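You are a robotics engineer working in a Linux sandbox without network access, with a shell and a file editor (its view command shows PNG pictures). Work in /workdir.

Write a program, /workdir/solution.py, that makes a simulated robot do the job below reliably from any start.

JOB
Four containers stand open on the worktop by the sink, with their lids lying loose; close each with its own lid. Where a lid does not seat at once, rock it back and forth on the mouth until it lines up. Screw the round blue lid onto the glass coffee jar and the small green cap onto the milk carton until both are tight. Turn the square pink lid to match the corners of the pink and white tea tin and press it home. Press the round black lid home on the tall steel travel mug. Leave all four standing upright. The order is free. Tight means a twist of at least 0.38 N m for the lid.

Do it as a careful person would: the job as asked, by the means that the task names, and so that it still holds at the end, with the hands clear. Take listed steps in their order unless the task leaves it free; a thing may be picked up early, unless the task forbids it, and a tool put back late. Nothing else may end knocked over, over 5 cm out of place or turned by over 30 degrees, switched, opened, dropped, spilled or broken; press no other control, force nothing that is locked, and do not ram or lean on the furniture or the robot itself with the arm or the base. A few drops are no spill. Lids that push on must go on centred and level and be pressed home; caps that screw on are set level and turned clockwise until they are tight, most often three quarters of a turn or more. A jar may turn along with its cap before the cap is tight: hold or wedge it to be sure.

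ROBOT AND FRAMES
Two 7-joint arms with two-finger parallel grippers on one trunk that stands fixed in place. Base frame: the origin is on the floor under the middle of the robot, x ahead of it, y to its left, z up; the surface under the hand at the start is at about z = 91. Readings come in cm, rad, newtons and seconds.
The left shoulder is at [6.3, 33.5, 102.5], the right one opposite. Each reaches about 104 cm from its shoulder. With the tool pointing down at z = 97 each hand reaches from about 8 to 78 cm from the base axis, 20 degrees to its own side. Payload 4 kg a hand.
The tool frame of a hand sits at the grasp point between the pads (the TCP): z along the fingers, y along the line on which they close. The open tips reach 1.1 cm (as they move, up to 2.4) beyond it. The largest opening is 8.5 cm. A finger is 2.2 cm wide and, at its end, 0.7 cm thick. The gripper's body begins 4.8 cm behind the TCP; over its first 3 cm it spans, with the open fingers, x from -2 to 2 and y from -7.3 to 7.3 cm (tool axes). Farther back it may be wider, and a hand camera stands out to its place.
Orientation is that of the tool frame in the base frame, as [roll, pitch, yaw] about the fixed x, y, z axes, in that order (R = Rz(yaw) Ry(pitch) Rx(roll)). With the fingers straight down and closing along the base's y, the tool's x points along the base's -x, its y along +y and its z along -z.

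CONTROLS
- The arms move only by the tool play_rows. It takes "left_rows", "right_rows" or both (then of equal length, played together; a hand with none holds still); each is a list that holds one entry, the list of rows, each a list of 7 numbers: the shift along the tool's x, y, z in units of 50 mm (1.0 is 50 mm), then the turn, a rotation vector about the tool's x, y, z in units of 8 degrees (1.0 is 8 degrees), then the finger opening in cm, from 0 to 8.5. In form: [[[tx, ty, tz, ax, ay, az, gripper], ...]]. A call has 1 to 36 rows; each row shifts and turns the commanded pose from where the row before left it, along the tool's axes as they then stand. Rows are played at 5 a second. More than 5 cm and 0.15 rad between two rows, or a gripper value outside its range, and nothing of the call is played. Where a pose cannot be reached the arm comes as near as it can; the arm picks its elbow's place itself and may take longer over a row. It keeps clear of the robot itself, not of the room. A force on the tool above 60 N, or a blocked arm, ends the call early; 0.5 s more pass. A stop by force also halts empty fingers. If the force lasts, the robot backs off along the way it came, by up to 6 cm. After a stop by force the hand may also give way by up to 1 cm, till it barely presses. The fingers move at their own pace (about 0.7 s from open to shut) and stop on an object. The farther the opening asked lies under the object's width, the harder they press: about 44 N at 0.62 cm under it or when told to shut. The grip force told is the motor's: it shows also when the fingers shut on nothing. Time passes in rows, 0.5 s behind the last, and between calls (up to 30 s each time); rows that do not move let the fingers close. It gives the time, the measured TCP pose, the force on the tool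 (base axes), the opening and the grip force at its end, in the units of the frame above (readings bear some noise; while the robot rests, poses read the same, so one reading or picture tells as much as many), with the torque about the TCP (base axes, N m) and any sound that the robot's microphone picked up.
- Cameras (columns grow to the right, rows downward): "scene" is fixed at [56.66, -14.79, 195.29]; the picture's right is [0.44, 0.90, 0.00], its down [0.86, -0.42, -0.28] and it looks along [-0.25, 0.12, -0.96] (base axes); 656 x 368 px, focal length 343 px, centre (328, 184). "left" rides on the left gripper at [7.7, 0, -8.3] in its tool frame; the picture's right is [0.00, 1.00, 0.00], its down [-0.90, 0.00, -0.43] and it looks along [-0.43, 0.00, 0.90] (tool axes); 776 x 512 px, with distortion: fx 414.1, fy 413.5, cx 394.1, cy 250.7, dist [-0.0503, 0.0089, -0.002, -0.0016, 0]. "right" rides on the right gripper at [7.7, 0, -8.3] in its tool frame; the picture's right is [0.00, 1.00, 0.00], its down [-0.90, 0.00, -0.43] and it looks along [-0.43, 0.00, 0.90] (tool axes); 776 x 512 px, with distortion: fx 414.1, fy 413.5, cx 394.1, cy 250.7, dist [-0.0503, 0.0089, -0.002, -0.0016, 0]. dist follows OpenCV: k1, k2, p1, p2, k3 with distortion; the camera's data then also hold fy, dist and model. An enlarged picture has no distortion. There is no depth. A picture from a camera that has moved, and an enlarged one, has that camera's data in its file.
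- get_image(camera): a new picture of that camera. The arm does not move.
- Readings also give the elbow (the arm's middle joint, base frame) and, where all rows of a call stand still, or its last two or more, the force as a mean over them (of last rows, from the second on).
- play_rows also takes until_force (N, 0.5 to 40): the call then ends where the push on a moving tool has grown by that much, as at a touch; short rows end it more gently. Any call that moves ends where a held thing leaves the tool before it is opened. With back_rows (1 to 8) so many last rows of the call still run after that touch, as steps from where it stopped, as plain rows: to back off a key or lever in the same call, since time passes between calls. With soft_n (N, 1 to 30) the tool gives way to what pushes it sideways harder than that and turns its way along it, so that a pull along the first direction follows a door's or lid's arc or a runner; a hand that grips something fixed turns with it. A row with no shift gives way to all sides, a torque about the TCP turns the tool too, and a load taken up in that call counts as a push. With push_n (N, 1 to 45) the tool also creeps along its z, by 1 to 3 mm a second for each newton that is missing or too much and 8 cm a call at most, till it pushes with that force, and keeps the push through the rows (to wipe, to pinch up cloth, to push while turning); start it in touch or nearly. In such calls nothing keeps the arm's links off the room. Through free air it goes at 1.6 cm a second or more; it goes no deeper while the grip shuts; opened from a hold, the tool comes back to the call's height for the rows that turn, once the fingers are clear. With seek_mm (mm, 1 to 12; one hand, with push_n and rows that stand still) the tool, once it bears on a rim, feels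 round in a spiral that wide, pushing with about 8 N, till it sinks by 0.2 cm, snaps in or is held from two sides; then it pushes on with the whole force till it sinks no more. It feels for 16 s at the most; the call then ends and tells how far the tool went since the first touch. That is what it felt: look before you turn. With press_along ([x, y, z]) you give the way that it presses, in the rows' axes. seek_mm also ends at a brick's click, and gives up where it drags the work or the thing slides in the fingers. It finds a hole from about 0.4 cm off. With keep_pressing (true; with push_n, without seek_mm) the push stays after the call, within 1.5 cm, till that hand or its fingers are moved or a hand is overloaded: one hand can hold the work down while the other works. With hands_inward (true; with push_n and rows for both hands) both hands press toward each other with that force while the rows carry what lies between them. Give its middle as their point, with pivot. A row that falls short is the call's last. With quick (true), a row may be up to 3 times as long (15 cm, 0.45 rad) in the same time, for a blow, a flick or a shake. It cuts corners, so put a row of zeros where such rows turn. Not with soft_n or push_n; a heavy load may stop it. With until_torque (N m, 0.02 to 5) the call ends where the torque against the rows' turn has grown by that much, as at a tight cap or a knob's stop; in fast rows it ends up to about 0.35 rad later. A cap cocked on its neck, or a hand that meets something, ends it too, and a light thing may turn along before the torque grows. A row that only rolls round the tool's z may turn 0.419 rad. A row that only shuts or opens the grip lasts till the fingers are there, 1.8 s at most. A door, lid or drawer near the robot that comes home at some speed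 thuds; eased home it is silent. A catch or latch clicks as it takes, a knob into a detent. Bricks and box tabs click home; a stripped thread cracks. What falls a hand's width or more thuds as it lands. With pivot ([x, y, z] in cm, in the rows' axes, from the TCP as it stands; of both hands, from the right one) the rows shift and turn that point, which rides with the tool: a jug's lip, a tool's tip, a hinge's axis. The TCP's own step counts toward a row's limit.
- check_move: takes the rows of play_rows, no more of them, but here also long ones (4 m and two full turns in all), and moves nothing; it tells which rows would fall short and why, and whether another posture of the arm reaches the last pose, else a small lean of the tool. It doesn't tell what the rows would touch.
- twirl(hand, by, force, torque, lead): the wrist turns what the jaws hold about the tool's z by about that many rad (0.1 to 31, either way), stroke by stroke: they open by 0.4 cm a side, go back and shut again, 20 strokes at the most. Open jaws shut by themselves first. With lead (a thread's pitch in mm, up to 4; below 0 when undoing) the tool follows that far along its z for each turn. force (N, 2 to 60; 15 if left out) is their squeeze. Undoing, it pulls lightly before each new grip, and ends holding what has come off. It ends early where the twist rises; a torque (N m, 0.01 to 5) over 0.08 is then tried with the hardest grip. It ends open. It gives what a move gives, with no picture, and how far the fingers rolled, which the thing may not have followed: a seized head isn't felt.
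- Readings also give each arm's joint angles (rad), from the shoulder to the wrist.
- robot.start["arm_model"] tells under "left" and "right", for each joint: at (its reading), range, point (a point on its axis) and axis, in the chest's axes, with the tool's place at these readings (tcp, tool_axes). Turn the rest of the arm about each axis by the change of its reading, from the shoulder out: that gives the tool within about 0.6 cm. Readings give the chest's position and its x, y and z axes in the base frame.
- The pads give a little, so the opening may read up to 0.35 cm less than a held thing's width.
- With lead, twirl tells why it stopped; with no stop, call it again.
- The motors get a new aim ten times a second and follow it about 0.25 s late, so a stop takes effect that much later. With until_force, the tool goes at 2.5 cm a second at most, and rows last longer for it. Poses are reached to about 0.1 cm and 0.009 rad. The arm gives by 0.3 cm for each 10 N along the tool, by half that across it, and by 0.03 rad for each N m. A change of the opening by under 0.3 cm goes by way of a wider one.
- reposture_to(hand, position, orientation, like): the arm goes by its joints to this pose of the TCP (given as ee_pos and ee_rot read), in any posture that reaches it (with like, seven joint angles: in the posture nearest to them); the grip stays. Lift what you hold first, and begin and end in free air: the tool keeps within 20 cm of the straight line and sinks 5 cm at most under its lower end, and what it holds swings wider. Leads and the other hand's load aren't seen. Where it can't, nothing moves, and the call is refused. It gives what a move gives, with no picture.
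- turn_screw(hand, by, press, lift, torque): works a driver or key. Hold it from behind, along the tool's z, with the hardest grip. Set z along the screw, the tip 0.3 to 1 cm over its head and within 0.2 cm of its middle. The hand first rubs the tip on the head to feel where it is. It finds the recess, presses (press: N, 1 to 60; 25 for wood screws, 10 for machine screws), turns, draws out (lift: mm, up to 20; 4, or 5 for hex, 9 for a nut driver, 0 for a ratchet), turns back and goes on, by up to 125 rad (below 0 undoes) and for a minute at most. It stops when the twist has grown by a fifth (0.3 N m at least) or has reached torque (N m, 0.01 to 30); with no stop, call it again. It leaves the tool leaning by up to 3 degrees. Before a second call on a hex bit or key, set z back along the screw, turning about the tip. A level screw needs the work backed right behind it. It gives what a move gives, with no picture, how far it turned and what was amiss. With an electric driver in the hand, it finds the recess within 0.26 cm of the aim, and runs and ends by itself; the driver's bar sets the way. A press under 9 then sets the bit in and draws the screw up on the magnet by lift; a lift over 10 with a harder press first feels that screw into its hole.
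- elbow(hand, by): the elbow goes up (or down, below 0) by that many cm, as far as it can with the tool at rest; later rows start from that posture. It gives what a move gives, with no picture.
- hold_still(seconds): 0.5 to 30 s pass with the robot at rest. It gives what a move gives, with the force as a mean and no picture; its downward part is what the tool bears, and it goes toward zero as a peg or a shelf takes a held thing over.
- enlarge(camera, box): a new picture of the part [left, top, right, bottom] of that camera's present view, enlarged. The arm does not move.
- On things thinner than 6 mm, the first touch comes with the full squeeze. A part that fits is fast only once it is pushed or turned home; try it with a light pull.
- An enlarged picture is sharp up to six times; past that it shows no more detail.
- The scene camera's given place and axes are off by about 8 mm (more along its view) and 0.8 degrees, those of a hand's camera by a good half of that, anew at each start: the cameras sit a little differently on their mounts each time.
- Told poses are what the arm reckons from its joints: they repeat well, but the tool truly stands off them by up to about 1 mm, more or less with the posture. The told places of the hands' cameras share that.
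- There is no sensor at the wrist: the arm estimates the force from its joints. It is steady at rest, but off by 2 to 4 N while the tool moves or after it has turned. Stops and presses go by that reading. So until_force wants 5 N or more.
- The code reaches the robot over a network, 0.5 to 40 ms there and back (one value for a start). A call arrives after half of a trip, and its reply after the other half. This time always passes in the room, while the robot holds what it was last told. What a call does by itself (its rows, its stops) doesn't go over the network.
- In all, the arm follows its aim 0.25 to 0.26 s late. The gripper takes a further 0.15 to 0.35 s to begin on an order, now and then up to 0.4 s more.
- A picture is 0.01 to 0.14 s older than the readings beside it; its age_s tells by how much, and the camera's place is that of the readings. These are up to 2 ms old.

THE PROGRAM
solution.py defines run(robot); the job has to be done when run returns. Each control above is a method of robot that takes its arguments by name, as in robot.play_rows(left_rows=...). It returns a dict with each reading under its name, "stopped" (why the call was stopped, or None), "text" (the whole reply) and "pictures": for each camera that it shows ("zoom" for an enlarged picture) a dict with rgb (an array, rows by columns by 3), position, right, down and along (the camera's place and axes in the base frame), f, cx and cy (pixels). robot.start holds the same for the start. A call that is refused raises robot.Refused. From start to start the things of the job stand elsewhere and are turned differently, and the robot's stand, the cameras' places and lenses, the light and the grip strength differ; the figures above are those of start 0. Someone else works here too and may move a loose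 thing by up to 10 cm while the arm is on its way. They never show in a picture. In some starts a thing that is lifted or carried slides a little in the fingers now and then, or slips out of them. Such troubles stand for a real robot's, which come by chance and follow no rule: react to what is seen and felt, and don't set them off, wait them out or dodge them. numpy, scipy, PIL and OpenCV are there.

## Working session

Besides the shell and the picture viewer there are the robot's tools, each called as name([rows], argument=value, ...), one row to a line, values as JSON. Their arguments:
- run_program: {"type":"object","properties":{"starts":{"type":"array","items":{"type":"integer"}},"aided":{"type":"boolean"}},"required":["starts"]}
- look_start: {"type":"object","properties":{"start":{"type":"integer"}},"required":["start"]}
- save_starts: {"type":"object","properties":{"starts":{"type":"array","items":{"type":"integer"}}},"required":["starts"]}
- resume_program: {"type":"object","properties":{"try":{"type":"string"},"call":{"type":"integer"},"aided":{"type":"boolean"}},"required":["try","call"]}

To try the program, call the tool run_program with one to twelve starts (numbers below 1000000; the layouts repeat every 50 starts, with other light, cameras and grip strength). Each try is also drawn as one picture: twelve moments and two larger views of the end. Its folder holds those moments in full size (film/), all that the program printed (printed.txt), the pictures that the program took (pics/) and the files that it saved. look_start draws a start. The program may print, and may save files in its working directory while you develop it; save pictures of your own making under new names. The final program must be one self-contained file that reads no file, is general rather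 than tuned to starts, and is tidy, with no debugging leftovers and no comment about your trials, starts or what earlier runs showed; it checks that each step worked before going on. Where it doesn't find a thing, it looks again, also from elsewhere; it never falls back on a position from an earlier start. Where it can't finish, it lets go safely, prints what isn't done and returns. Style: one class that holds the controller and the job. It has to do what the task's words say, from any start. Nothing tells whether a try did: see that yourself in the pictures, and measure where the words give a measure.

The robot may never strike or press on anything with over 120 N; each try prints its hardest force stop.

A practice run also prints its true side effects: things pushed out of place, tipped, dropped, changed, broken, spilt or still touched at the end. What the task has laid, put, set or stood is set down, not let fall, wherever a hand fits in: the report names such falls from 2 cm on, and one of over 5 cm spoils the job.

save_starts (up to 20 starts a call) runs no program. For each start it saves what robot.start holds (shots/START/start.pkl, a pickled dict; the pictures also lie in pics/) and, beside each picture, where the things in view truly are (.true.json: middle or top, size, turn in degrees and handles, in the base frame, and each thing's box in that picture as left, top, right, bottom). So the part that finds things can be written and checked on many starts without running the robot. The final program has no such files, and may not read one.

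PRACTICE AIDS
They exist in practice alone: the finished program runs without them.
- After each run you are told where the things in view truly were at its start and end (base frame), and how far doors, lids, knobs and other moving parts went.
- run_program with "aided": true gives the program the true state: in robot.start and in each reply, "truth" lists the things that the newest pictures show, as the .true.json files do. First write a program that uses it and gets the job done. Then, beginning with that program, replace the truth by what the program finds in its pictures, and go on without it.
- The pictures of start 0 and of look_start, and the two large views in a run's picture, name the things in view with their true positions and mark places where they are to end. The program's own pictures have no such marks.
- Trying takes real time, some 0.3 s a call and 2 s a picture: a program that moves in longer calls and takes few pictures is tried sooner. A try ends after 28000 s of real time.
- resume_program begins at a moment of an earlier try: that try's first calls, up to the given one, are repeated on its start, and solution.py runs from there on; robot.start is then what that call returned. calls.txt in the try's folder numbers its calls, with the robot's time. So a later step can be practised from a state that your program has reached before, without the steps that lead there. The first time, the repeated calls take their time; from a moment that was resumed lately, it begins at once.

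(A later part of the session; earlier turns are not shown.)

```bash
cd /workdir && cat src/a_head.py src/d_move.py
```

```text
"""Close four containers, each with its own lid.

The hand cameras find the things. One hand sets a lid on its mouth; a push-on lid is then pressed
home, a screw lid is turned tight while the other hand holds the container.

Lengths are in cm, angles in degrees. A place is [x, y, z, yaw] of the middle of a thing's foot.
A pose is [x, y, z, heading, lean, bank] of a TCP: the heading is the side that the hand's camera is
on, the lean tips the fingers toward that side, and the bank tips the line on which they close.
"""
import contextlib
import copy
import itertools
from types import SimpleNamespace

import cv2
import numpy as np
from scipy.ndimage import gaussian_filter1d, map_coordinates
from scipy.optimize import least_squares
from scipy.spatial.transform import Rotation

TABLE_Z = 91.0
WORKTOP = (63, 66)
TRAVEL_Z = 120.0
WIDE = 8.5
SIDES = {'left': 1, 'right': -1}
OTHER = {'left': 'right', 'right': 'left'}
PARKED = {hand: np.array([28.0, 50.0 * side, 124.0, 0.0, 10.0, 0.0]) for hand, side in SIDES.items()}
PARKED_JOINTS = [-0.8, -0.14, 0.0, 1.38, -0.13, 1.78, 0.77]
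LOOKOUTS = {hand: np.array([[50, 32 * side - 4, 130, -60 * side, 45, 0], [54, 17 * side - 5, 134, -10 * side, 41, 0],
                            [36, 17 * side - 5, 134, 0, 28, 0]], float) for hand, side in SIDES.items()}

CONTAINER_OF = {'pink': 'tin', 'black': 'mug', 'blue': 'jar', 'green': 'carton'}
TITLES = {'pink': 'pink lid', 'black': 'black lid', 'blue': 'blue lid', 'green': 'green cap', 'tin': 'tea tin',
          'mug': 'travel mug', 'jar': 'coffee jar', 'carton': 'milk carton'}

# Each thing as an upright box with rounded corners: half length, half width, corner radius, height.
BULK = {
    'pink': (4.1, 4.1, 1.5, 1.8), 'black': (4.1, 4.1, 4.1, 3.0), 'blue': (3.3, 3.3, 3.3, 2.6),
    'green': (1.35, 1.35, 1.35, 1.1), 'tin': (3.7, 3.7, 1.2, 11.3), 'mug': (4.0, 4.0, 4.0, 15.3),
    'jar': (4.0, 4.0, 4.0, 16.3), 'carton': (4.5, 3.05, 0.0, 20.3), 'soap': (3.2, 3.8, 1.0, 20.5),
    'bottle': (3.2, 3.2, 3.2, 21.6),
}

# Height of the fingertips over a lid's foot while they hold it.
GRIP_RISE = {'pink': 0.3, 'black': 0.9, 'blue': 0.4, 'green': 0.2}

# The light push (N) that seats a lid, and how far its foot then lies under the rim; the same once it is home.
PUSH = {'pink': 6, 'black': 6, 'blue': 8, 'green': 6}
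SEATED = {'pink': 1.2, 'black': 0.6, 'blue': 1.95, 'green': 0.45}
HOME = {'pink': 1.5, 'black': 0.8, 'blue': 2.15, 'green': 0.75}

# A level screw lid turns freely this far before it grows snug.
SNUG_TURN = 230

# A screw lid is tight once it has borne a firm twist (N m) twice, or far more than that once. The fingers may slip
# before, above all on the small cap; then a lesser twist will do, but only well past the end of the thread.
FIRM = 0.63
TIGHT = {'blue': 0.43, 'green': 0.22}
FULL_TURN = {'blue': 285, 'green': 350}

# The turn after which a thread holds its lid. The small cap gets it at once, so that it cannot be jogged off.
FIRST_TURN = 50

# What it adds to the cost of a plan that a lid has to be set down and taken anew on its way.
DETOUR = 30.0

# Scores of a search from which a find is likely or sure, and the share of its edges that makes a fit good.
LIKELY, SURE, GOOD_FIT = 0.33, 0.6, 0.38

CELL = 0.25
PERIOD = {'pink': 90, 'tin': 90, 'carton': 180}
TINTS = {'blue': (-1, 0, 1), 'green': (-1, 2, -1), 'pink': (1.2, -1.5, 0.3), 'black': (-0.3, -0.4, -0.3),
         'line': (0.5, 0.5, 0.5), 'yellow': (0.5, 0.5, -1), 'lime': (0, 2, -2)}

# How each thing looks from above. An outline is (tint inside, half length, half width, corner radius,
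# height of its far side, height of its near side); the patch is (colour, half size, height).
LOOKS = {
    'pink': SimpleNamespace(outlines=[('pink', 4.05, 4.05, 1.5, 1.6, 0.1)], patch=('pink', 4.0, 1.5)),
    'black': SimpleNamespace(outlines=[('black', 4.1, 4.1, 4.1, 2.1, 0.8)], patch=('black', 2.8, 2.5)),
    'blue': SimpleNamespace(outlines=[('blue', 3.2, 3.2, 3.2, 2.4, 0.0)], patch=('blue', 2.2, 2.5)),
    'green': SimpleNamespace(outlines=[('green', 1.33, 1.33, 1.33, 0.9, 0.0)], patch=('green', 0.9, 1.0)),
    'tin': SimpleNamespace(outlines=[('black', 3.55, 3.55, 1.2, 11.3, 11.3)], patch=('black', 2.8, 11.3)),
    'mug': SimpleNamespace(outlines=[('black', 3.6, 3.6, 3.6, 15.2, 15.2)], patch=('black', 2.6, 15.2)),
    'jar': SimpleNamespace(outlines=[('line', 3.0, 3.0, 3.0, 16.2, 16.2), ('black', 4.0, 4.0, 4.0, 10.0, 1.0)],
                           patch=('brown', 2.5, 11.0)),
    'carton': SimpleNamespace(outlines=[('green', 4.35, 3.0, 0.1, 19.2, 19.2)], patch=('green', 3.0, 19.2)),
    'soap': SimpleNamespace(outlines=[('lime', 3.0, 3.8, 0.8, 12.5, 0.3)], patch=('lime', 2.5, 11.0)),
    'bottle': SimpleNamespace(outlines=[('yellow', 1.55, 1.55, 1.55, 21.5, 20.0)], patch=('yellow', 1.0, 21.3)),
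}

# The outer edges of each lid, as (half width, corner radius, height).
PROFILES = {
    'pink': [(3.9, 1.6, 0.05), (3.9, 1.6, 1.3), (3.7, 1.4, 1.75)],
    'black': [(3.5, 3.5, 0.0), (4.08, 4.08, 0.8), (4.08, 4.08, 2.05), (3.67, 3.67, 3.0)],
    'blue': [(3.25, 3.25, 0.0), (3.24, 3.24, 2.3), (2.99, 2.99, 2.6)],
    'green': [(1.33, 1.33, 0.0), (1.31, 1.31, 0.75), (1.05, 1.05, 1.1)],
}

# The edges round each mouth: a tint, and (half length, half width, corner radius, height, +1 if the tint is inside).
RIMS = {
    'tin': ('black', [(3.58, 3.58, 1.25, 11.3, 1)]),
    'mug': ('black', [(3.58, 3.58, 3.58, 15.2, 1)]),
    'jar': ('black', [(2.97, 2.97, 2.97, 16.2, 1), (2.7, 2.7, 2.7, 16.2, -1), (2.62, 2.62, 2.62, 13.1, 1)]),
    'carton': ('green', [(1.59, 1.59, 1.59, 19.3, -1), (4.35, 2.92, 0.1, 19.2, 1)]),
}


class LidCloser:
    """The controller of both arms and the job that they do. A step that goes wrong raises RuntimeError."""

    def __init__(self, robot):
        self.robot, self.now = robot, robot.start
        self.arms = {hand: SimpleNamespace(chest=np.array(self.now['chest position']),
                                           **{key: np.array(value) for key, value in model.items()})
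                     for hand, model in self.now['arm_model'].items() if hand in SIDES}
        self.heading = {hand: -180 * side * np.sign(self.joints(hand)[6]) for hand, side in SIDES.items()}
        self.opening = dict.fromkeys(SIDES, WIDE)
        self.way_back = {}
        self.mounts, self.whites, self.places, self.corner = {}, {}, {}, None
        self.load, self.snapped = None, False
        self.lifted, self.standing, self.seated, self.closed = set(), set(), set(), set()
        self.turned, self.origins, self.alarms = dict.fromkeys(TIGHT, 0), {}, []
        self.variety, self.random = 0.0, np.random.default_rng(0)

    # ------------------------------------------------------------ moving

    def pose(self, hand):
        axes = Rotation.from_euler('xyz', self.now[hand + '_ee_rot']).as_matrix()
        return pose_of(self.now[hand + '_ee_pos'], axes, self.heading[hand])

    def joints(self, hand):
        return np.array(self.now[hand + '_joint angles'])

    def width(self, hand):
        return self.now[hand + '_gripper_width']

    def rows(self, hand, poses):
        """The rows that lead a hand from where it is through these poses."""
        path = np.vstack([self.pose(hand), poses])
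        axes = tool_axes(path)
        shifts = np.einsum('nij,ni->nj', axes[:-1], np.diff(path[:, :3], axis=0))
        turns = Rotation.from_matrix(axes[:-1].transpose(0, 2, 1) @ axes[1:]).as_rotvec(degrees=True)
        return np.c_[shifts / 5, turns / 8, np.full(len(shifts), self.opening[hand])]

    def play(self, hand, poses, may_fall_short=False, **options):
        """Lead a hand through poses, one a row. Tells whether a touch or twist that was asked for ended it."""
        rows = self.rows(hand, poses)
        if 'push_n' in options:
            options['press_along'] = (-tool_axes(self.pose(hand))[2]).tolist()
        for part in np.array_split(np.arange(len(rows)), 1 + (len(rows) - 1) // 36):
            self.now = self.robot.play_rows(**{hand + '_rows': [rows[part].tolist()]}, **options)
            self.heading[hand] = poses[part, 3].mean()
            self.snapped |= 'snap' in self.now['text'].partition('heard')[2]
            self.check_load()
            why = self.now['stopped']
            if why and 'asked' in why:
                return True
            if why:
                raise RuntimeError(why)
            short = (abs(self.pose(hand) - poses[part[-1]]) > [1, 1, 3, 4, 4, 4]).any()
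            if short and 'out of reach' in self.now['text']:
                if may_fall_short:
                    break
                raise RuntimeError(f'a pose is out of reach of the {hand} hand')
        return False

    def loaded(self, hand):
        return self.load is not None and self.load.hand == hand

    def check_load(self):
        """Make sure that a held lid is still held. A lost one is first looked for on its container."""
        if self.load and self.width(self.load.hand) < 2 * BULK[self.load.lid][0] - 0.5:
            self.places[self.load.lid] = self.mouth(CONTAINER_OF[self.load.lid]) - [0, 0, 0.5, 0]
            self.load = None
            raise RuntimeError('it slipped out of the fingers')

    def move(self, hand, goal, pace=1.0, **options):
        start = self.pose(hand)
        change = goal - start
        turn = np.linalg.norm(change[3:]) * np.sqrt(1 + np.sin(np.radians(max(abs(start[5]), abs(goal[5])))))
        rows = max(np.linalg.norm(change[:3]) / 4.6, turn / 7.5) / pace
        return self.play(hand, start + np.outer(eased(rows), change), **options)

    def feel_to(self, hand, goal):
        """Go slowly to a pose; nothing is to be touched on the way."""
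        if self.move(hand, goal, until_force=12):
            raise RuntimeError(f'the {hand} hand touched something on its way')

    def settle(self, hand, goal):
        """Go slowly and exactly to a pose."""
        self.feel_to(hand, goal)
        for _ in range(3):
            miss = goal - self.pose(hand)
            off = abs(miss) > [0.04, 0.04, 0.08, 0.6, 0.6, 0.6]
            if not off.any():
                break
            if np.linalg.norm(miss[:3]) > 1:
                raise RuntimeError(f'the {hand} hand falls short of its aim')
            self.play(hand, self.pose(hand)[None] + 0.6 * miss * off)

    def stay(self, hand, rows, **options):
        self.play(hand, np.tile(self.pose(hand), (rows, 1)), **options)

    def swing(self, hand, centre, by, pace=1.0, **options):
        """Turn a hand clockwise about the upright line through `centre`."""
        parts = eased(abs(by) / 7.5 / pace)
        return self.play(hand, swung(np.tile(self.pose(hand), (len(parts), 1)), centre, by * parts), **options)

    def fingers(self, hand, opening):
        if opening != self.opening[hand]:
            self.opening[hand] = opening
            self.stay(hand, 2)

    def grip(self, hand, name, width):
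        """Shut the fingers on a thing of this width."""
        self.fingers(hand, width - 1.2)
        if abs(self.width(hand) - width) > 0.45:
            self.fingers(hand, WIDE)
            raise RuntimeError(f'the fingers have no proper hold of the {TITLES[name]}')

    def approach(self, hand, pose):
        """Come down to a pose from above, after a glance at what stands below."""
        self.move(hand, aloft(pose), pace=0.7 if self.load else 1.0)
        if pose[2] < TRAVEL_Z:
            self.glance(hand)
            self.feel_to(hand, pose)

    def rise(self, hand):
        """Lift a hand over everything. Where the arm cannot go straight up, it goes a little toward its park."""
        for part in (0, 0.2) * 4:
            pose = self.pose(hand)
            if pose[2] > TRAVEL_Z - 1:
                return
            if part:
                self.move(hand, pose + part * (PARKED[hand] - pose), may_fall_short=True, until_force=12)
            else:
                self.move(hand, aloft(pose), pace=0.6, may_fall_short=True)
        raise RuntimeError(f'the {hand} hand does not get clear')

    def withdraw(self, hand):
        """Take a hand back the way it came, and park it. It lets go of anything but a lid that it carries."""
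        if not self.loaded(hand) and self.opening[hand] < self.width(hand) - 0.3:
            self.fingers(hand, min(WIDE, self.width(hand) + 2.6))
        if hand in self.way_back:
            self.move(hand, self.way_back.pop(hand), pace=0.4)
        self.rise(hand)
        if not self.loaded(hand):
            self.opening[hand] = WIDE
        if abs(self.pose(hand) - PARKED[hand]).max() > 1:
            self.move(hand, PARKED[hand], may_fall_short=True)
        if abs(self.joints(hand) - PARKED_JOINTS).max() > 0.4:
            angles = Rotation.from_matrix(tool_axes(PARKED[hand])).as_euler('xyz')
            with contextlib.suppress(self.robot.Refused):
                self.now = self.robot.reposture_to(hand=hand, position=PARKED[hand][:3].tolist(),
                                                   orientation=angles.tolist(), like=PARKED_JOINTS)

    def twist(self, hand, centre):
        """What the resting hand feels of a twist about the upright line through `centre`, in N m."""
        self.now = self.robot.hold_still(seconds=0.6)
        lever = (self.pose(hand)[:3] - centre[:3]) / 100
        return self.now[hand + '_wrist_torque'][2] + np.cross(lever, self.now[hand + '_force'])[2]
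```

```bash
cd /workdir && cat src/f_look.py dev.py use.sh cl.sh
```

```text
    # ------------------------------------------------------------ looking

    def shoot(self, hand):
        """A picture by a resting hand's camera, with that hand's pose and opening."""
        self.now = self.robot.hold_still(seconds=0.5)
        self.check_load()
        return self.robot.get_image(camera=hand)['pictures'][hand], self.pose(hand), self.width(hand)

    def view(self, hand, picture, pose, width):
        """A hand's picture as a view without its fingers and its load, which is measured on the way."""
        view = view_of(picture, *self.mounts[hand], self.whites[hand])
        if self.loaded(hand):
            self.measure_load(view)
            cover(view, self.load.foot + hull_points(self.load.lid, np.zeros(4)) @ self.load.axes.T)
        for block in finger_blocks(width):
            cover(view, block)
        return reframed(view, pose[:3], tool_axes(pose))

    def look(self, hand):
        return self.view(hand, *self.shoot(hand))

    def measure_load(self, view):
        """See whether the held lid has slid, from a view in the tool's frame.

        The cap looks black in the hand's shadow, and it is too small for its distance to be told.
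        """
        load, small = self.load, self.load.lid == 'green'
        slide, share = fit_place(reframed(view, -load.foot @ load.axes, load.axes.T), load.lid, np.zeros(4),
                                 free_height=not small, colour='black' if small else None)
        if share > 0.5:
            slide = slide[:3] * [1, 0, 1]
            load.foot = load.foot + load.axes @ slide * (1 if np.linalg.norm(slide) > 0.22 else 0.3)

    def showing(self, lid):
        """Which of a seated lid and its container is plain to see from above."""
        return 'carton' if lid == 'green' else lid

    def note(self, name, place):
        """Keep a thing's new place. A seated lid and its container go together."""
        yaw = self.places.get(name, place)[3]
        self.places[name] = np.r_[place[:3], yaw + wrapped(place[3] - yaw, 180)]
        for lid in self.seated:
            if name in (lid, CONTAINER_OF[lid]):
                self.places[lid][:2] = self.places[CONTAINER_OF[lid]][:2] = place[:2]

    def survey(self, thorough):
        """Look over the worktop with both hands; from other places too, to be thorough or if something is missing."""
        views = []
        for aside in (0, 1):
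            for hand, side in SIDES.items():
                shots = []
                for pose in LOOKOUTS[hand] + aside * np.array([-3, 9 * side, -1, 10 * side, 6, 0]):
                    self.move(hand, pose, may_fall_short=True)
                    shots.append(self.shoot(hand))
                self.withdraw(hand)
                if hand not in self.mounts:
                    pictures, _, widths = zip(*shots)
                    self.whites[hand] = worktop_colour(pictures)
                    self.mounts[hand] = fit_mount(pictures, np.mean(widths))[:2]
                views += [self.view(hand, *shot) for shot in shots]
            if self.corner is None:
                self.corner = find_corner(views)
            if self.identify(views) and not thorough:
                break

    def search(self, views, found, name, least, reach=99, levels=None):
        """Search a survey's views for a thing, clear of those found so far, and add it to them if it scores enough."""
        known = self.places.get(name, np.r_[self.corner, TABLE_Z])
        reach = reach if name in self.places else 99
        low, high = np.clip([known[:2] - reach, known[:2] + reach], self.corner - WORKTOP, self.corner - 1)
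        place, score = max((find(views, name, level, low, high, spots_of(found, name))
                            for level in levels or [known[2]]), key=lambda hit: hit[1])
        if score > least:
            found[name] = place
            self.note(name, place)
        return score > least

    def identify(self, views):
        """Find the things in a survey's views: first where they were, then farther off. Tells whether all were."""
        found = {}
        for least, reach in ((SURE, 1.5), (LIKELY, 1.5), (LIKELY, 13)):
            for name in ('carton', 'soap', 'bottle'):
                if name not in found:
                    self.search(views, found, name, least, reach)
            for lid in ('black', 'pink', 'blue'):
                container, atop = CONTAINER_OF[lid], lid in self.places and self.places[lid][2] > TABLE_Z + 8
                if container not in found and atop and self.search(views, found, lid, SURE, reach + 1):
                    found[container] = self.places[container]
                if container not in found and lid not in self.closed:
                    self.search(views, found, container, least, reach)
        self.seated &= {*found, *self.closed}
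        if 'carton' in found and capped(views, self.mouth('carton')):
            found['green'] = self.places['green'] = self.mouth('carton') - [0, 0, HOME['green'], 0]
            self.seated.add('green')
        self.find_loose(copy.deepcopy(views), found)
        return len(found) == len(BULK)

    def find_loose(self, views, found):
        """Find the lids that are not on their containers. One that has fallen may lie high, or stand on its edge."""
        for view, name in itertools.product(views, found):
            cover(view, hull_points(name, self.places[name]))
        self.standing.clear()
        for lid in CONTAINER_OF:
            if lid in found or lid in self.closed:
                continue
            if not self.search(views, found, lid, SURE, levels=[TABLE_Z]):
                least = LIKELY / 2 if lid in self.lifted else LIKELY
                self.search(views, found, lid, least, levels=list(TABLE_Z + np.arange(0, 21, 1.5)))
            stance = find_on_edge(views, lid, found[lid]) if lid in found and lid in self.lifted else None
            if stance is not None:
                self.places[lid] = stance + [0, 0, BULK[lid][0] - BULK[lid][3], 0]
                self.standing.add(lid)

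    def search_near(self, view, name, reach):
        """The likeliest place of a thing within `reach` of where it was, and its score."""
        known = self.places[name]
        others = {other: place for other, place in self.places.items() if np.linalg.norm((place - known)[:2]) > 2}
        return find([view], name, known[2], known[:2] - reach, known[:2] + reach, spots_of(others, name))

    def glance(self, hand):
        """Make sure that nothing shows in a hand's view where it was not before."""
        view = self.look(hand)
        names = [name for lid, container in CONTAINER_OF.items()
                 for name in ([self.showing(lid)] if lid in self.seated else [lid, container])
                 if name in self.places and name not in self.standing and self.alarms.count(name) < 2]
        for name in names:
            place, score = self.search_near(view, name, 11)
            whole = sample(view.clear, project(view, place[:3] + ring(*BULK[name])[0])).mean() > 0.9
            if (whole and np.linalg.norm((place - self.places[name])[:2]) > 1.5
                    and score > max(SURE, self.search_near(view, name, 0.7)[1] + 0.25)
                    and fit_place(view, name, place)[1] > 0.5):
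                self.alarms.append(name)
                self.note(name, place)
                raise RuntimeError(f'the {TITLES[name]} has been moved')

    def locate(self, view, name):
        """Measure a thing from close by."""
        known = self.places[name]
        perched = name in CONTAINER_OF and name not in self.seated and known[2] > TABLE_Z + 0.5
        place, share = fit_place(view, name, known, perched)
        if share < SURE:
            place, share = max((place, share), fit_place(view, name, self.search_near(view, name, 2)[0], perched),
                               key=lambda fit: fit[1])
        if share < GOOD_FIT:
            raise RuntimeError(f'the {TITLES[name]} is not where it was')
        self.note(name, place)
"""Development wrapper: logs every call, keeps pictures with the truth."""
import sys,pickle,time,traceback,inspect
from core import *
from lib import things as _things
np.set_printoptions(precision=2,suppress=True,linewidth=200)
def things(truth):
    T=_things(truth)
    for t in truth:
        if t['name']=='washing-up liquid': T['soap']=t
        if t['name']=='water bottle': T['bottle']=t
    return T
def where(): return '/'.join(f.function for f in inspect.stack(0)[::-1] if f.filename.endswith('core.py') and f.function not in('run','play','stay'))
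class Spy:
    def __init__(s,r):
        s.r=r; s.start=r.start; s.T=things(r.start.get('truth',[])); s.n=0; s.fresh=set(s.T); s.hand='left'
    def __getattr__(s,name):
        f=getattr(s.r,name)
        if name=='Refused': return f
        def g(**k):
            L=f(**k); s.n+=1
            T=things(L.get('truth') or []); ch=''
            for n,t in T.items():
                o=s.T.get(n)
                if not o or np.abs(np.subtract(o['centre'],t['centre'])).max()>.05 or abs(o['yaw']-t['yaw'])>0.5 or o['tilt']!=t['tilt']: ch+=f" {n}{t['centre']}y{t['yaw']:.0f}t{t['tilt']}z{t['foot_top_z'][0]}"
            s.T.update(T); s.fresh=set(T)
            if name=='play_rows': s.hand='left' if 'left_rows' in k else 'right'
            s.hand=h=k.get('hand',s.hand)
            if name=='reposture_to': print('JOINTS',L[h+'_joint angles'])
            if h+'_ee_pos' in L:
                ex=[l[:170].replace('the commanded pose is now the measured one','') for l in L['text'].split('\n') if not l.startswith(('left_','right_','chest','time','truth','left joints','right joints','head pan'))]
                p=pose_of(L[h+'_ee_pos'],Rotation.from_euler('xyz',L[h+'_ee_rot']).as_matrix(),0)
                print(s.n,L['time'],where(),h[0],p,'F',L[h+'_force'],'T',L[h+'_wrist_torque'],'w',L[h+'_gripper_width'],ch,ex or '')
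            else: print(s.n,name,where(),ch)
            return L
        return g
def place_of(n,t): return np.array([*t['centre'][:2],91. if t['foot_top_z'][0]<91.06 else (sum(t['foot_top_z'])+t['centre'][2])/3-BULK[n][3]/2,t['yaw']])
class Logged(LidCloser):
    def __init__(s,robot):
        verbose(); sys.stdout=open('log.txt','w',buffering=1); s.file=open('shots.pkl','wb'); super().__init__(Spy(robot))
    def shoot(s,hand):
        shot=super().shoot(hand)
        pickle.dump(dict(n=s.robot.n,cam=hand,tag=where(),shot=shot,T=dict(s.robot.T),fresh=s.robot.fresh,load=s.load and dict(vars(s.load)),places={k:v.copy() for k,v in s.places.items()},now={k:v for k,v in s.now.items() if k.startswith(('left','right'))}),s.file); s.file.flush()
        return shot
    def plan_tighten(s,lid):
        w=super().plan_tighten(lid)
        if w: print('PLAN',w[0].hand,w[0].hold,w[0].turn.heading,w[0].turn.lean,w[0].turn.swing,'spin',w[0].spin,round(w[0].cost,1))
        return w
    def note(s,n,place):
        super().note(n,place)
        if n in s.robot.T:
            e=place-place_of(n,s.robot.T[n]); e[3]=wrapped(e[3],PERIOD.get(n,1e-6)); w=where().split('/')[-1]
            if w!='search' or abs(e[:3]).max()>0.7: print('NOTE',w,n,place,'err',e)
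    def measure_load(s,view):
        super().measure_load(view)
        p=s.pose(s.load.hand); f=(place_of(s.load.lid,s.robot.T[s.load.lid])[:3]-p[:3])@tool_axes(p)
        if 'survey' not in where(): print('LOAD',s.load.lid,s.load.foot,'err',s.load.foot-f)
    def depth(s):
        d=super().depth(); print('DEPTH',s.load.lid,round(d,2)); return d
    def twist(s,h,c):
        t=super().twist(h,c); print('TWIST',round(t,2),{k:round(v) for k,v in s.turned.items()}); return t
    def go(s):
        t=time.time()
        try: s.run()
        except Exception: traceback.print_exc(file=sys.stdout); print('EXC',sys.exc_info()[1],file=sys.__stdout__)
        T=s.robot.T
        print('END closed',s.closed,'real',round(time.time()-t),'robot',s.now['time'],{n:T[n]['foot_top_z'][0] for n in CONTAINER_OF if n in T})
import core
_fp=core.fit_place
def fp(v,n,p,*a,**k):
    r=_fp(v,n,p,*a,**k); print('HELD' if k else 'FIT',n,round(r[1],2),r[0]); return r
def verbose(): core.fit_place=fp
class Flip(Logged):
    def run(s):
        for hand, side in SIDES.items():
            s.move(hand, np.array([32, 36 * side, 122, 0.55 * s.heading[hand], 0, 0])); s.withdraw(hand)
        s.regroup()
        for lid in ('blue','green','black','pink'):
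            try:
                s.pick(lid); s.turn_over()
                for k in range(2):
                    s.variety=3*k; w=s.plan_set(lid)[0]; s.variety=0
                    s.locate(s.reach_for(w.hand,lid,w.heading,w.lean),lid); s.withdraw(w.hand)
            except RuntimeError as e: print('Trouble',lid,e); s.regroup()
        s.regroup()
class Rock(Logged):
    def run(s):
        for hand, side in SIDES.items():
            s.move(hand, np.array([32, 36 * side, 122, 0.55 * s.heading[hand], 0, 0])); s.withdraw(hand)
        s.regroup()
        for lid in CONTAINER_OF:
            try:
                s.pick(lid); hand=s.load.hand; s.put(); s.withdraw(hand); s.snapped=False
            except RuntimeError as e: print('Trouble',lid,e); s.regroup()
    def seat(s,mouth,side):
        hand,lid=s.load.hand,s.load.lid; c=CONTAINER_OF[lid]; T=s.robot.T
        for k,(d,a) in enumerate(((.25,0),(.25,180),(.25,90),(.25,270),(.25,45),(.12,0),(.12,180))):
            m=mouth.copy(); m[:2]=np.add(T[c]['centre'][:2],level_axes(m[3]+a)[:2,0]*d)
            if lid=='pink': m[3]+=wrapped(T[c]['yaw']-m[3],90)
            level=s.holding_at(m); c0=np.array(T[c]['centre'][:2])
            s.move(hand,raised(level,1.5),pace=.3); s.settle(hand,raised(level,.4)); e=np.subtract(T[lid]['centre'][:2],c0); o=''
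            s.move(hand,raised(level,-.35),pace=.05)
            st=lambda:f" | F{s.now[hand+'_force'][2]} d{LidCloser.depth(s):.2f} t{T[lid]['tilt']}"
            o+=st()
            if s.caught(): s.rock(level,45); o+=' ROCK'+st()
            if not s.caught() and SEATED[lid]>1: s.move(hand,raised(level,-SEATED[lid]+.05),pace=.04,until_force=8); o+=st()
            print('RES',lid,a,'off',e@level_axes(m[3])[:2,:2],o,'moved',T[c]['centre'][:2]-c0,T[c]['tilt'])
            if s.snapped: s.snapped=False; return True
            s.move(hand,raised(s.pose(hand),2.5),pace=.1)
        mouth[:2]=T[c]['centre'][:2]+level_axes(mouth[3])[:2,0]*.25
        if lid=='pink': mouth[3]+=wrapped(T[c]['yaw']-mouth[3],90)
        print('RES final',super().seat(mouth,side),T[lid]['tilt'],T[lid]['foot_top_z'][0]); s.snapped=False; return True
class Stand(Logged):
    def stand(s,lid,turn):
        w=[w for w in sorted(s.plan_set(lid),key=lambda w:w.cost) if w.lean==52 and w.hand==('left' if lid=='black' else 'right')][0]; h=w.hand; p=s.places[lid].copy(); s.pick(lid,w)
        mid=s.load.foot+s.load.axes[:,2]*BULK[lid][3]/2
        hd=np.arange(-180,181,15.); g=posed(p+[0,0,BULK[lid][0],0],hd,-38,mid)
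        c,_=s.rehearse(h,[stage(aloft(g),WIDE),stage(raised(g,1),WIDE)]); g=g[np.argmin(c+abs(wrapped(hd-turn,180))/20)]; print('STAND',lid,g,c.min()); assert c.min()<99
        s.move(h,aloft(g)); s.move(h,raised(g,1),pace=.5); s.move(h,raised(g,-.4),pace=.04,until_force=5); s.load=None; s.places[lid]=p+[0,0,5,0]; s.fingers(h,loose(lid)); s.move(h,shifted(s.pose(h),[0,0,-8]),pace=.3); s.withdraw(h)
    def run(s):
        for hand, side in SIDES.items():
            s.move(hand, np.array([32, 36 * side, 122, 0.55 * s.heading[hand], 0, 0])); s.withdraw(hand)
        s.regroup(); rng=np.random.default_rng(int(abs(s.places['jar'][0])*10))
        for lid in CONTAINER_OF:
            try: s.stand(lid,rng.uniform(0,180))
            except (RuntimeError,IndexError,AssertionError) as e: print('Trouble',lid,e); s.regroup()
        s.regroup(); s.after()
    def after(s):
        for lid in CONTAINER_OF:
            if lid in s.standing:
                try: print('TIP',lid,s.places[lid]); s.tip_over(lid); s.clear()
                except RuntimeError as e: print('Trouble',lid,e); s.clear()
        s.regroup(); print('TIP end',s.standing)
        s.job()
    def locate(s,v,n):
        super().locate(v,n)
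        if s.load: s.places[n][:2]+=level_axes(s.pose(s.load.hand)[3]+{'pink':0,'black':100,'blue':180,'green':250}[s.load.lid])[:2,0]*.27

class Moved(Logged):
    """Pretends that things were elsewhere at the last survey."""
    def shift(s,names):
        for _ in range(200):
            d=s.rng.uniform(2,10)*level_axes(s.rng.uniform(0,360))[:2,0]; p=s.places[names[0]][:2]+d
            if min(np.linalg.norm(q[:2]-p) for n,q in s.places.items() if n not in names)>9.5 and (p<s.corner-6).all() and (p>s.corner-WORKTOP+8).all():
                for n in names: s.places[n][:2]=p
                print('SHIFT',names,d); return
    def close(s,lid):
        if not hasattr(s,'did'): s.did=[]; s.rng=np.random.default_rng(int(abs(s.places['jar'][0])*10))
        s.did.append(lid)
        if s.did.count(lid)==1: s.shift([lid] if s.rng.random()<.5 else [CONTAINER_OF[lid]])
        super().close(lid)
    def tighten(s,lid):
        if 'T'+lid not in s.did: s.did.append('T'+lid); s.shift([CONTAINER_OF[lid],lid])
        super().tighten(lid)
class Askew(Logged):
    """Pretends once that each screw lid went on askew."""
    def screw(s,hand,lid,swing):
        s.did=getattr(s,'did',[])
        if lid in s.did: return super().screw(hand,lid,swing)
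        s.did.append(lid); return s.stroke(hand,lid,s.pose(hand),swing)
def Mixed(robot):
    x,y=things(robot.start['truth'])['jar']['centre'][:2]
    for l in open('/workdir/tmp/mixed.txt'):
        a,b,c=l.split()
        if abs(float(a)-x)+abs(float(b)-y)<0.25: return globals()[c](robot)
    return Logged(robot)

class Hemmed(Logged):
    def plan_tighten(s,lid):
        c=CONTAINER_OF[lid]; s.first=getattr(s,'first',{}); p=s.first.setdefault(c,s.places[c].copy())
        return [] if np.linalg.norm((p-s.places[c])[:2])<2 else super().plan_tighten(lid)

class JarTurn(Logged):
    def run(s):
        s.unfold(); s.regroup(); s.places['blue']=s.mouth('jar')-[0,0,HOME['blue'],0]
        w=cheapest([w for h in SIDES for w in s.plan_turn(h,'blue') if w.swing>70],''); p=s.grip_pose('blue',w.heading,w.lean)
        s.locate(s.reach_for(w.hand,'blue',w.heading,w.lean),'jar'); s.places['blue'][:2]=s.places['jar'][:2]; p=s.grip_pose('blue',w.heading,w.lean)
        s.settle(w.hand,p); s.fingers(w.hand,5); s.swing(w.hand,s.places['jar'],70,pace=.5); s.withdraw(w.hand)
#!/bin/bash
cd /workdir; printf "import sys\nsys.path.insert(0,'/workdir')\nimport dev\ndef run(robot): dev.$1(robot).go()\n" > solution.py
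#!/bin/bash
# cl.sh run from to [exclude]: log between call numbers
f=$(ls -d /workdir/runs/*$1 | tail -1)/log.txt
awk -v a=$2 -v b=$3 '$1+0>=a{f=1} $1+0>b{exit} f' $f | grep -v "shoot\|JOINTS\|twist [lr]${4:+\|$4}" | sed 's/close\///; s/tighten\///; s/feel_to\/move//; s/  */ /g; s/\[ /[/g; s/, /,/g; s/the torque grew by the amount asked/TORQUE/' | cut -c1-${W:-230}
```

```bash
cd /workdir && ls runs/028_start117; W=260 ./cl.sh 028_start117 80 97; grep -n -B12 -A3 "list index" runs/028_start106/log.txt | cut -c1-220 | head -60
```

```text
calls.txt
film
film.png
log.txt
pics
printed.txt
shots.pkl
solution.py
82 154.1 job/regroup/survey/withdraw/move r [28.06 -50.13 124.03 0.42 10.08 0.09] F [0.2,1.4,0.9] T [-0.34,0.25,-0.02] w 8.46 
83 156.1 job/regroup/survey/withdraw r [27.97 -50.03 124.01 -0.02 10.2 -0.09] F [0.1,0.5,0.4] T [-0.17,0.16,0.11] w 8.46 
84 161.3 job/fetch/pick/reach_for/approach/move l [32.45 22.37 119.98 -60.37 11.63 0.09] F [-3.5,3.4,-1.1] T [-0.49,-0.84,-0.07] w 8.5 
87 171.2 job/fetch/pick/reach_for/approach/ l [32.56 22.26 100.23 -60.01 12.09 -0.09] F [-1.2,0.3,0.9] T [0.12,-0.16,0.11] w 8.5 
FIT black 0.86 [32.98 21.06 91. -0. ]
NOTE locate black [32.98 21.06 91. -0. ] err [-0.02 0.06 0. -0. ]
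90 174.4 job/fetch/pick/take/settle/ l [33.01 20.99 96.29 -60.01 12.09 -0.09] F [0.0,-0.9,-1.5] T [0.08,-0.09,0.04] w 8.5 
91 176.2 job/fetch/pick/take/settle/ l [32.98 21.04 93.27 -59.89 12.09 -0.09] F [0.3,0.3,-0.5] T [-0.06,0.15,-0.03] w 8.5 
92 177.5 job/fetch/pick/take/grip/fingers l [33.05 21.03 93.34 -60.01 12.09 -0.09] F [0.0,0.6,0.6] T [0.0,-0.03,0.01] w 8.11 
93 180.2 job/fetch/pick/move l [32.96 20.99 116.24 -59.93 12.32 0.26] F [0.8,-1.1,-0.7] T [0.17,0.16,0.05] w 7.06 ['heard: thud,thud,thud,thud','stopped in row 11 (left hand): the held thing left the tool; ']
Trouble with the black lid: it slipped out of the fingers.
94 181.5 job/regroup/clear/withdraw/rise/move l [32.98 20.98 119.92 -59.93 12.32 0.26] F [0.2,-0.6,-0.5] T [0.05,0.09,-0.01] w 7.06 
95 184.2 job/regroup/clear/withdraw/move l [27.92 50.09 124.01 -0.21 10.2 -0.2 ] F [1.6,-0.3,-0.8] T [0.13,0.04,-0.07] w 8.5 
96 187.2 job/regroup/survey/move l [50.13 27.94 129.89 -59.85 44.69 -0.15] F [0.1,-0.6,0.1] T [-0.06,0.14,0.11] w 8.5 
71-62 129.4 pick/take/grip/fingers l [ 33.    16.55  93.57 -90.06  52.14  -0.13] F [-0.5, 2.6, 2.3] T [-0.15, -0.11, 0.04] w 8.19  black[33.1, 15.9, 92.5]y90t0z91.0 
72-63 132.4 pick/move l [ 32.89  16.51 119.97 -90.03  51.97  -0.2 ] F [1.2, 0.6, 0.1] T [0.05, 0.06, -0.36] w 8.19  black[32.9, 15.9, 118.9]y90t0z117.4 
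73-STAND black [ 33.27  17.29  95.65  75.   -38.     0.  ] 0.7249130780429148
74-64 138.9 move l [ 33.25  17.26 120.01  74.77 -38.1   -0.07] F [-0.5, -3.0, -1.4] T [0.44, -0.31, 0.23] w 8.19  black[33.0, 16.2, 119.4]y46t90z115.3 
75-65 142.0 move l [ 33.33  17.31  96.58  75.29 -38.27  -0.07] F [1.2, -2.6, 2.3] T [0.71, -0.19, 0.1] w 8.19  black[33.1, 16.3, 96.0]y51t90z91.8 
76-66 144.3 move l [ 33.34  17.29  95.75  75.05 -37.87  -0.21] F [1.3, 0.9, -1.0] T [-0.2, 0.27, -0.11] w 8.19  black[33.1, 16.2, 95.1]y-130t90z91.0 ["stopped in row 9 (left hand): the force on the tool changed by as muc
77-67 145.6 fingers l [ 33.24  17.28  95.75  75.05 -37.87  -0.21] F [1.9, 1.2, -2.0] T [-0.25, 0.36, -0.2] w 8.53  black[32.9, 16.3, 95.1]y165t90z90.8 
78-68 147.8 move l [ 34.54  22.04 102.07  75.16 -37.87  -0.21] F [0.4, -0.8, -1.4] T [-0.03, -0.02, -0.23] w 8.53  black[30.4, 17.0, 95.1]y165t90z89.4 
79-69 150.1 withdraw/rise/move l [ 34.56  21.98 119.98  75.08 -37.82  -0.25] F [0.6, -1.1, -1.9] T [-0.06, 0.1, -0.32] w 8.53  
80-70 152.0 withdraw/move l [ 32.98  28.93 120.73  56.36 -25.5   -0.08] F [0.4, -1.4, -0.7] T [0.0, -0.09, -0.3] w 8.53  ['left hand out of reach, approached as far as the arm can: row 5 (row 5: joint 1, 6 at its end (1 
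81-JOINTS [-0.88, -0.138, -0.056, 1.374, -0.141, 1.787, 0.785]
82-71 159.5 withdraw l [ 27.99  50.   124.    -0.15  10.03  -0.2 ] F [1.0, 0.5, 1.1] T [-0.07, -0.13, -0.38] w 8.53  
83:Trouble blue list index out of range
84-72 163.4 regroup/survey/move l [ 50.12  28.01 129.93 -59.85  44.92  -0.15] F [0.0, 2.0, -0.8] T [-0.51, 0.05, -0.53] w 8.53  
85-73 164.4 regroup/survey/shoot l [ 50.07  28.04 129.89 -59.77  44.92  -0.06] F [1.1, 1.4, -1.4] T [-0.44, 0.08, -0.56] w 8.53  
86-74 get_image regroup/survey/shoot 
```

View /workdir/runs/028_start117/film.png

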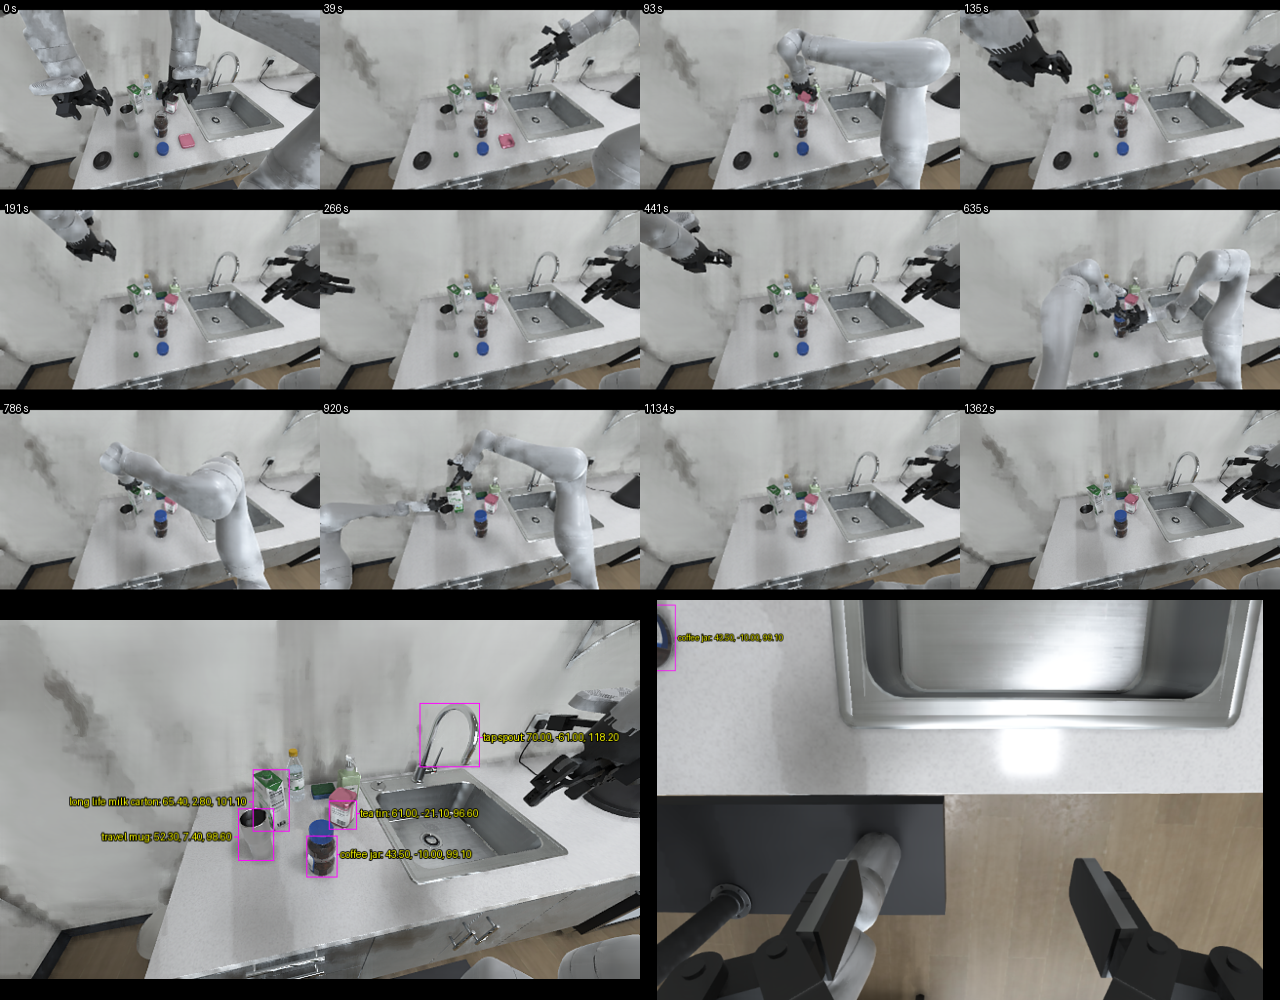

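```bash
cd /workdir && grep -n "black\[" runs/028_start117/log.txt | cut -c1-260 | head; grep -n "NOTE.*black" runs/028_start117/log.txt | cut -c1-200 | head -20; echo; grep -l "left the tool\|slipped" runs/*/log.txt | while read f; do echo "== $f"; grep -h -m3 "left the tool" $f | sed 's/F \[.*w / w/' | cut -c1-220; done
```

```text
108:NOTE locate black [32.98 21.06 91.   -0.  ] err [-0.02  0.06  0.   -0.  ]
140:NOTE search black [ 77.25 -19.75  91.     0.  ] err [ 44.25 -40.75   0.    -0.  ]
166:NOTE search black [ 77.  -19.5  91.    0. ] err [ 44.  -40.5   0.   -0. ]
187:NOTE search black [ 77.25 -20.5   91.     0.  ] err [ 44.25 -41.5    0.    -0.  ]
213:NOTE search black [ 77.25 -20.    91.     0.  ] err [ 44.25 -41.     0.    -0.  ]
234:NOTE search black [ 77.   -20.25  91.     0.  ] err [ 44.   -41.25   0.    -0.  ]
260:NOTE search black [ 76.25 -19.25  92.5    0.  ] err [ 43.25 -40.25   1.5   -0.  ]
281:NOTE search black [ 77.   -20.25  91.     0.  ] err [ 44.   -41.25   0.    -0.  ]
433:NOTE search black [ 77.25 -19.5   91.     0.  ] err [ 44.25 -40.5    0.    -0.  ]
672:NOTE search black [ 77.25 -20.    91.     0.  ] err [ 44.25 -41.     0.    -0.  ]
698:NOTE search black [ 77.25 -20.    91.     0.  ] err [ 44.25 -41.     0.    -0.  ]
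724:NOTE search black [ 77.25 -19.5   91.     0.  ] err [ 44.25 -40.5    0.    -0.  ]
745:NOTE search black [ 77.   -20.25  91.     0.  ] err [ 44.   -41.25   0.    -0.  ]
771:NOTE search black [ 77.25 -19.75  91.     0.  ] err [ 44.25 -40.75   0.    -0.  ]
792:NOTE search black [ 77.   -20.25  91.     0.  ] err [ 44.   -41.25   0.    -0.  ]
818:NOTE search black [ 77.25 -20.    91.     0.  ] err [ 44.25 -41.     0.    -0.  ]
839:NOTE search black [ 77.25 -20.5   91.     0.  ] err [ 44.25 -41.5    0.    -0.  ]

== runs/014_start151/log.txt
411 680.9 tighten/swing r [ 54.69  -2.33 114.28  61.23  27.9    0.08]  wthe measured one']
RuntimeError: stopped in row 11 (right hand): the held thing left the tool; the commanded pose is now the measured one
== runs/014_start154/log.txt
335 540.9 tighten/swing l [ 47.09  -0.82 107.89 -91.19  28.03   1.35]  wthe measured one']
RuntimeError: stopped in row 10 (left hand): the held thing left the tool; the commanded pose is now the measured one
== runs/015_start0/log.txt
41 78.7 put/approach/move r [ 39.32 -27.15 119.89  41.23  21.89   0.08]  w12 (right hand): the held thing left the tool; ']
RuntimeError: stopped in row 12 (right hand): the held thing left the tool; the commanded pose is now the measured one
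== runs/015_start67/log.txt
80 143.6 put/approach/move l [ 33.8   20.51 119.81 -59.55  12.09  -0.09]  w3 (left hand): the held thing left the tool; ']
RuntimeError: stopped in row 3 (left hand): the held thing left the tool; the commanded pose is now the measured one
== runs/016_start0/log.txt
334 609.0 close/tighten/screw/swing l [ 50.39 -13.2  114.23 -68.39  40.51   0.03]  w12 (left hand): the held thing left the tool; ']
Trouble with the green cap: stopped in row 12 (left hand): the held thing left the tool; the commanded pose is now the measured one.
== runs/016_start67/log.txt
362 646.2 close/put/approach/move r [ 48.37   4.75 119.96  63.04  42.23   0.02]  w9 (right hand): the held thing left the tool; ']
== runs/017_start51/log.txt
63 135.1 turn_over/set_down/move l [ 52.96  20.97 104.67 -44.98  -0.11  -0.03]  w5 (left hand): the held thing left the tool; ']
== runs/021_start101/log.txt
131 223.4 pick/move l [ 37.92  21.   119.42 -74.89  31.63   0.18]  w12 (left hand): the held thing left the tool; ']
305 517.1 put/move r [ 54.47  -2.35 115.73  60.1   21.89  -0.3 ]  w8 (right hand): the held thing left the tool; ']
== runs/026_start51/log.txt
367 662.9 job/close/tighten/make_room/carry/feel_to/move r [ 54.74  -1.79 114.55  45.03  15.41   0.2 ]  w1 (right hand): the held thing left the tool; ']
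Trouble with the green cap: stopped in row 1 (right hand): the held thing left the tool; the commanded pose is now the measured one.
== runs/026_start65/log.txt
42 84.8 job/close/put/approach/move r [ 45.99 -23.16 120.04  13.03  32.03   0.32]  w18 (right hand): the held thing left the tool; ']
== runs/028_start117/log.txt
93 180.2 job/close/fetch/pick/move l [ 32.96  20.99 116.24 -59.93  12.32   0.26]  w11 (left hand): the held thing left the tool; ']
```

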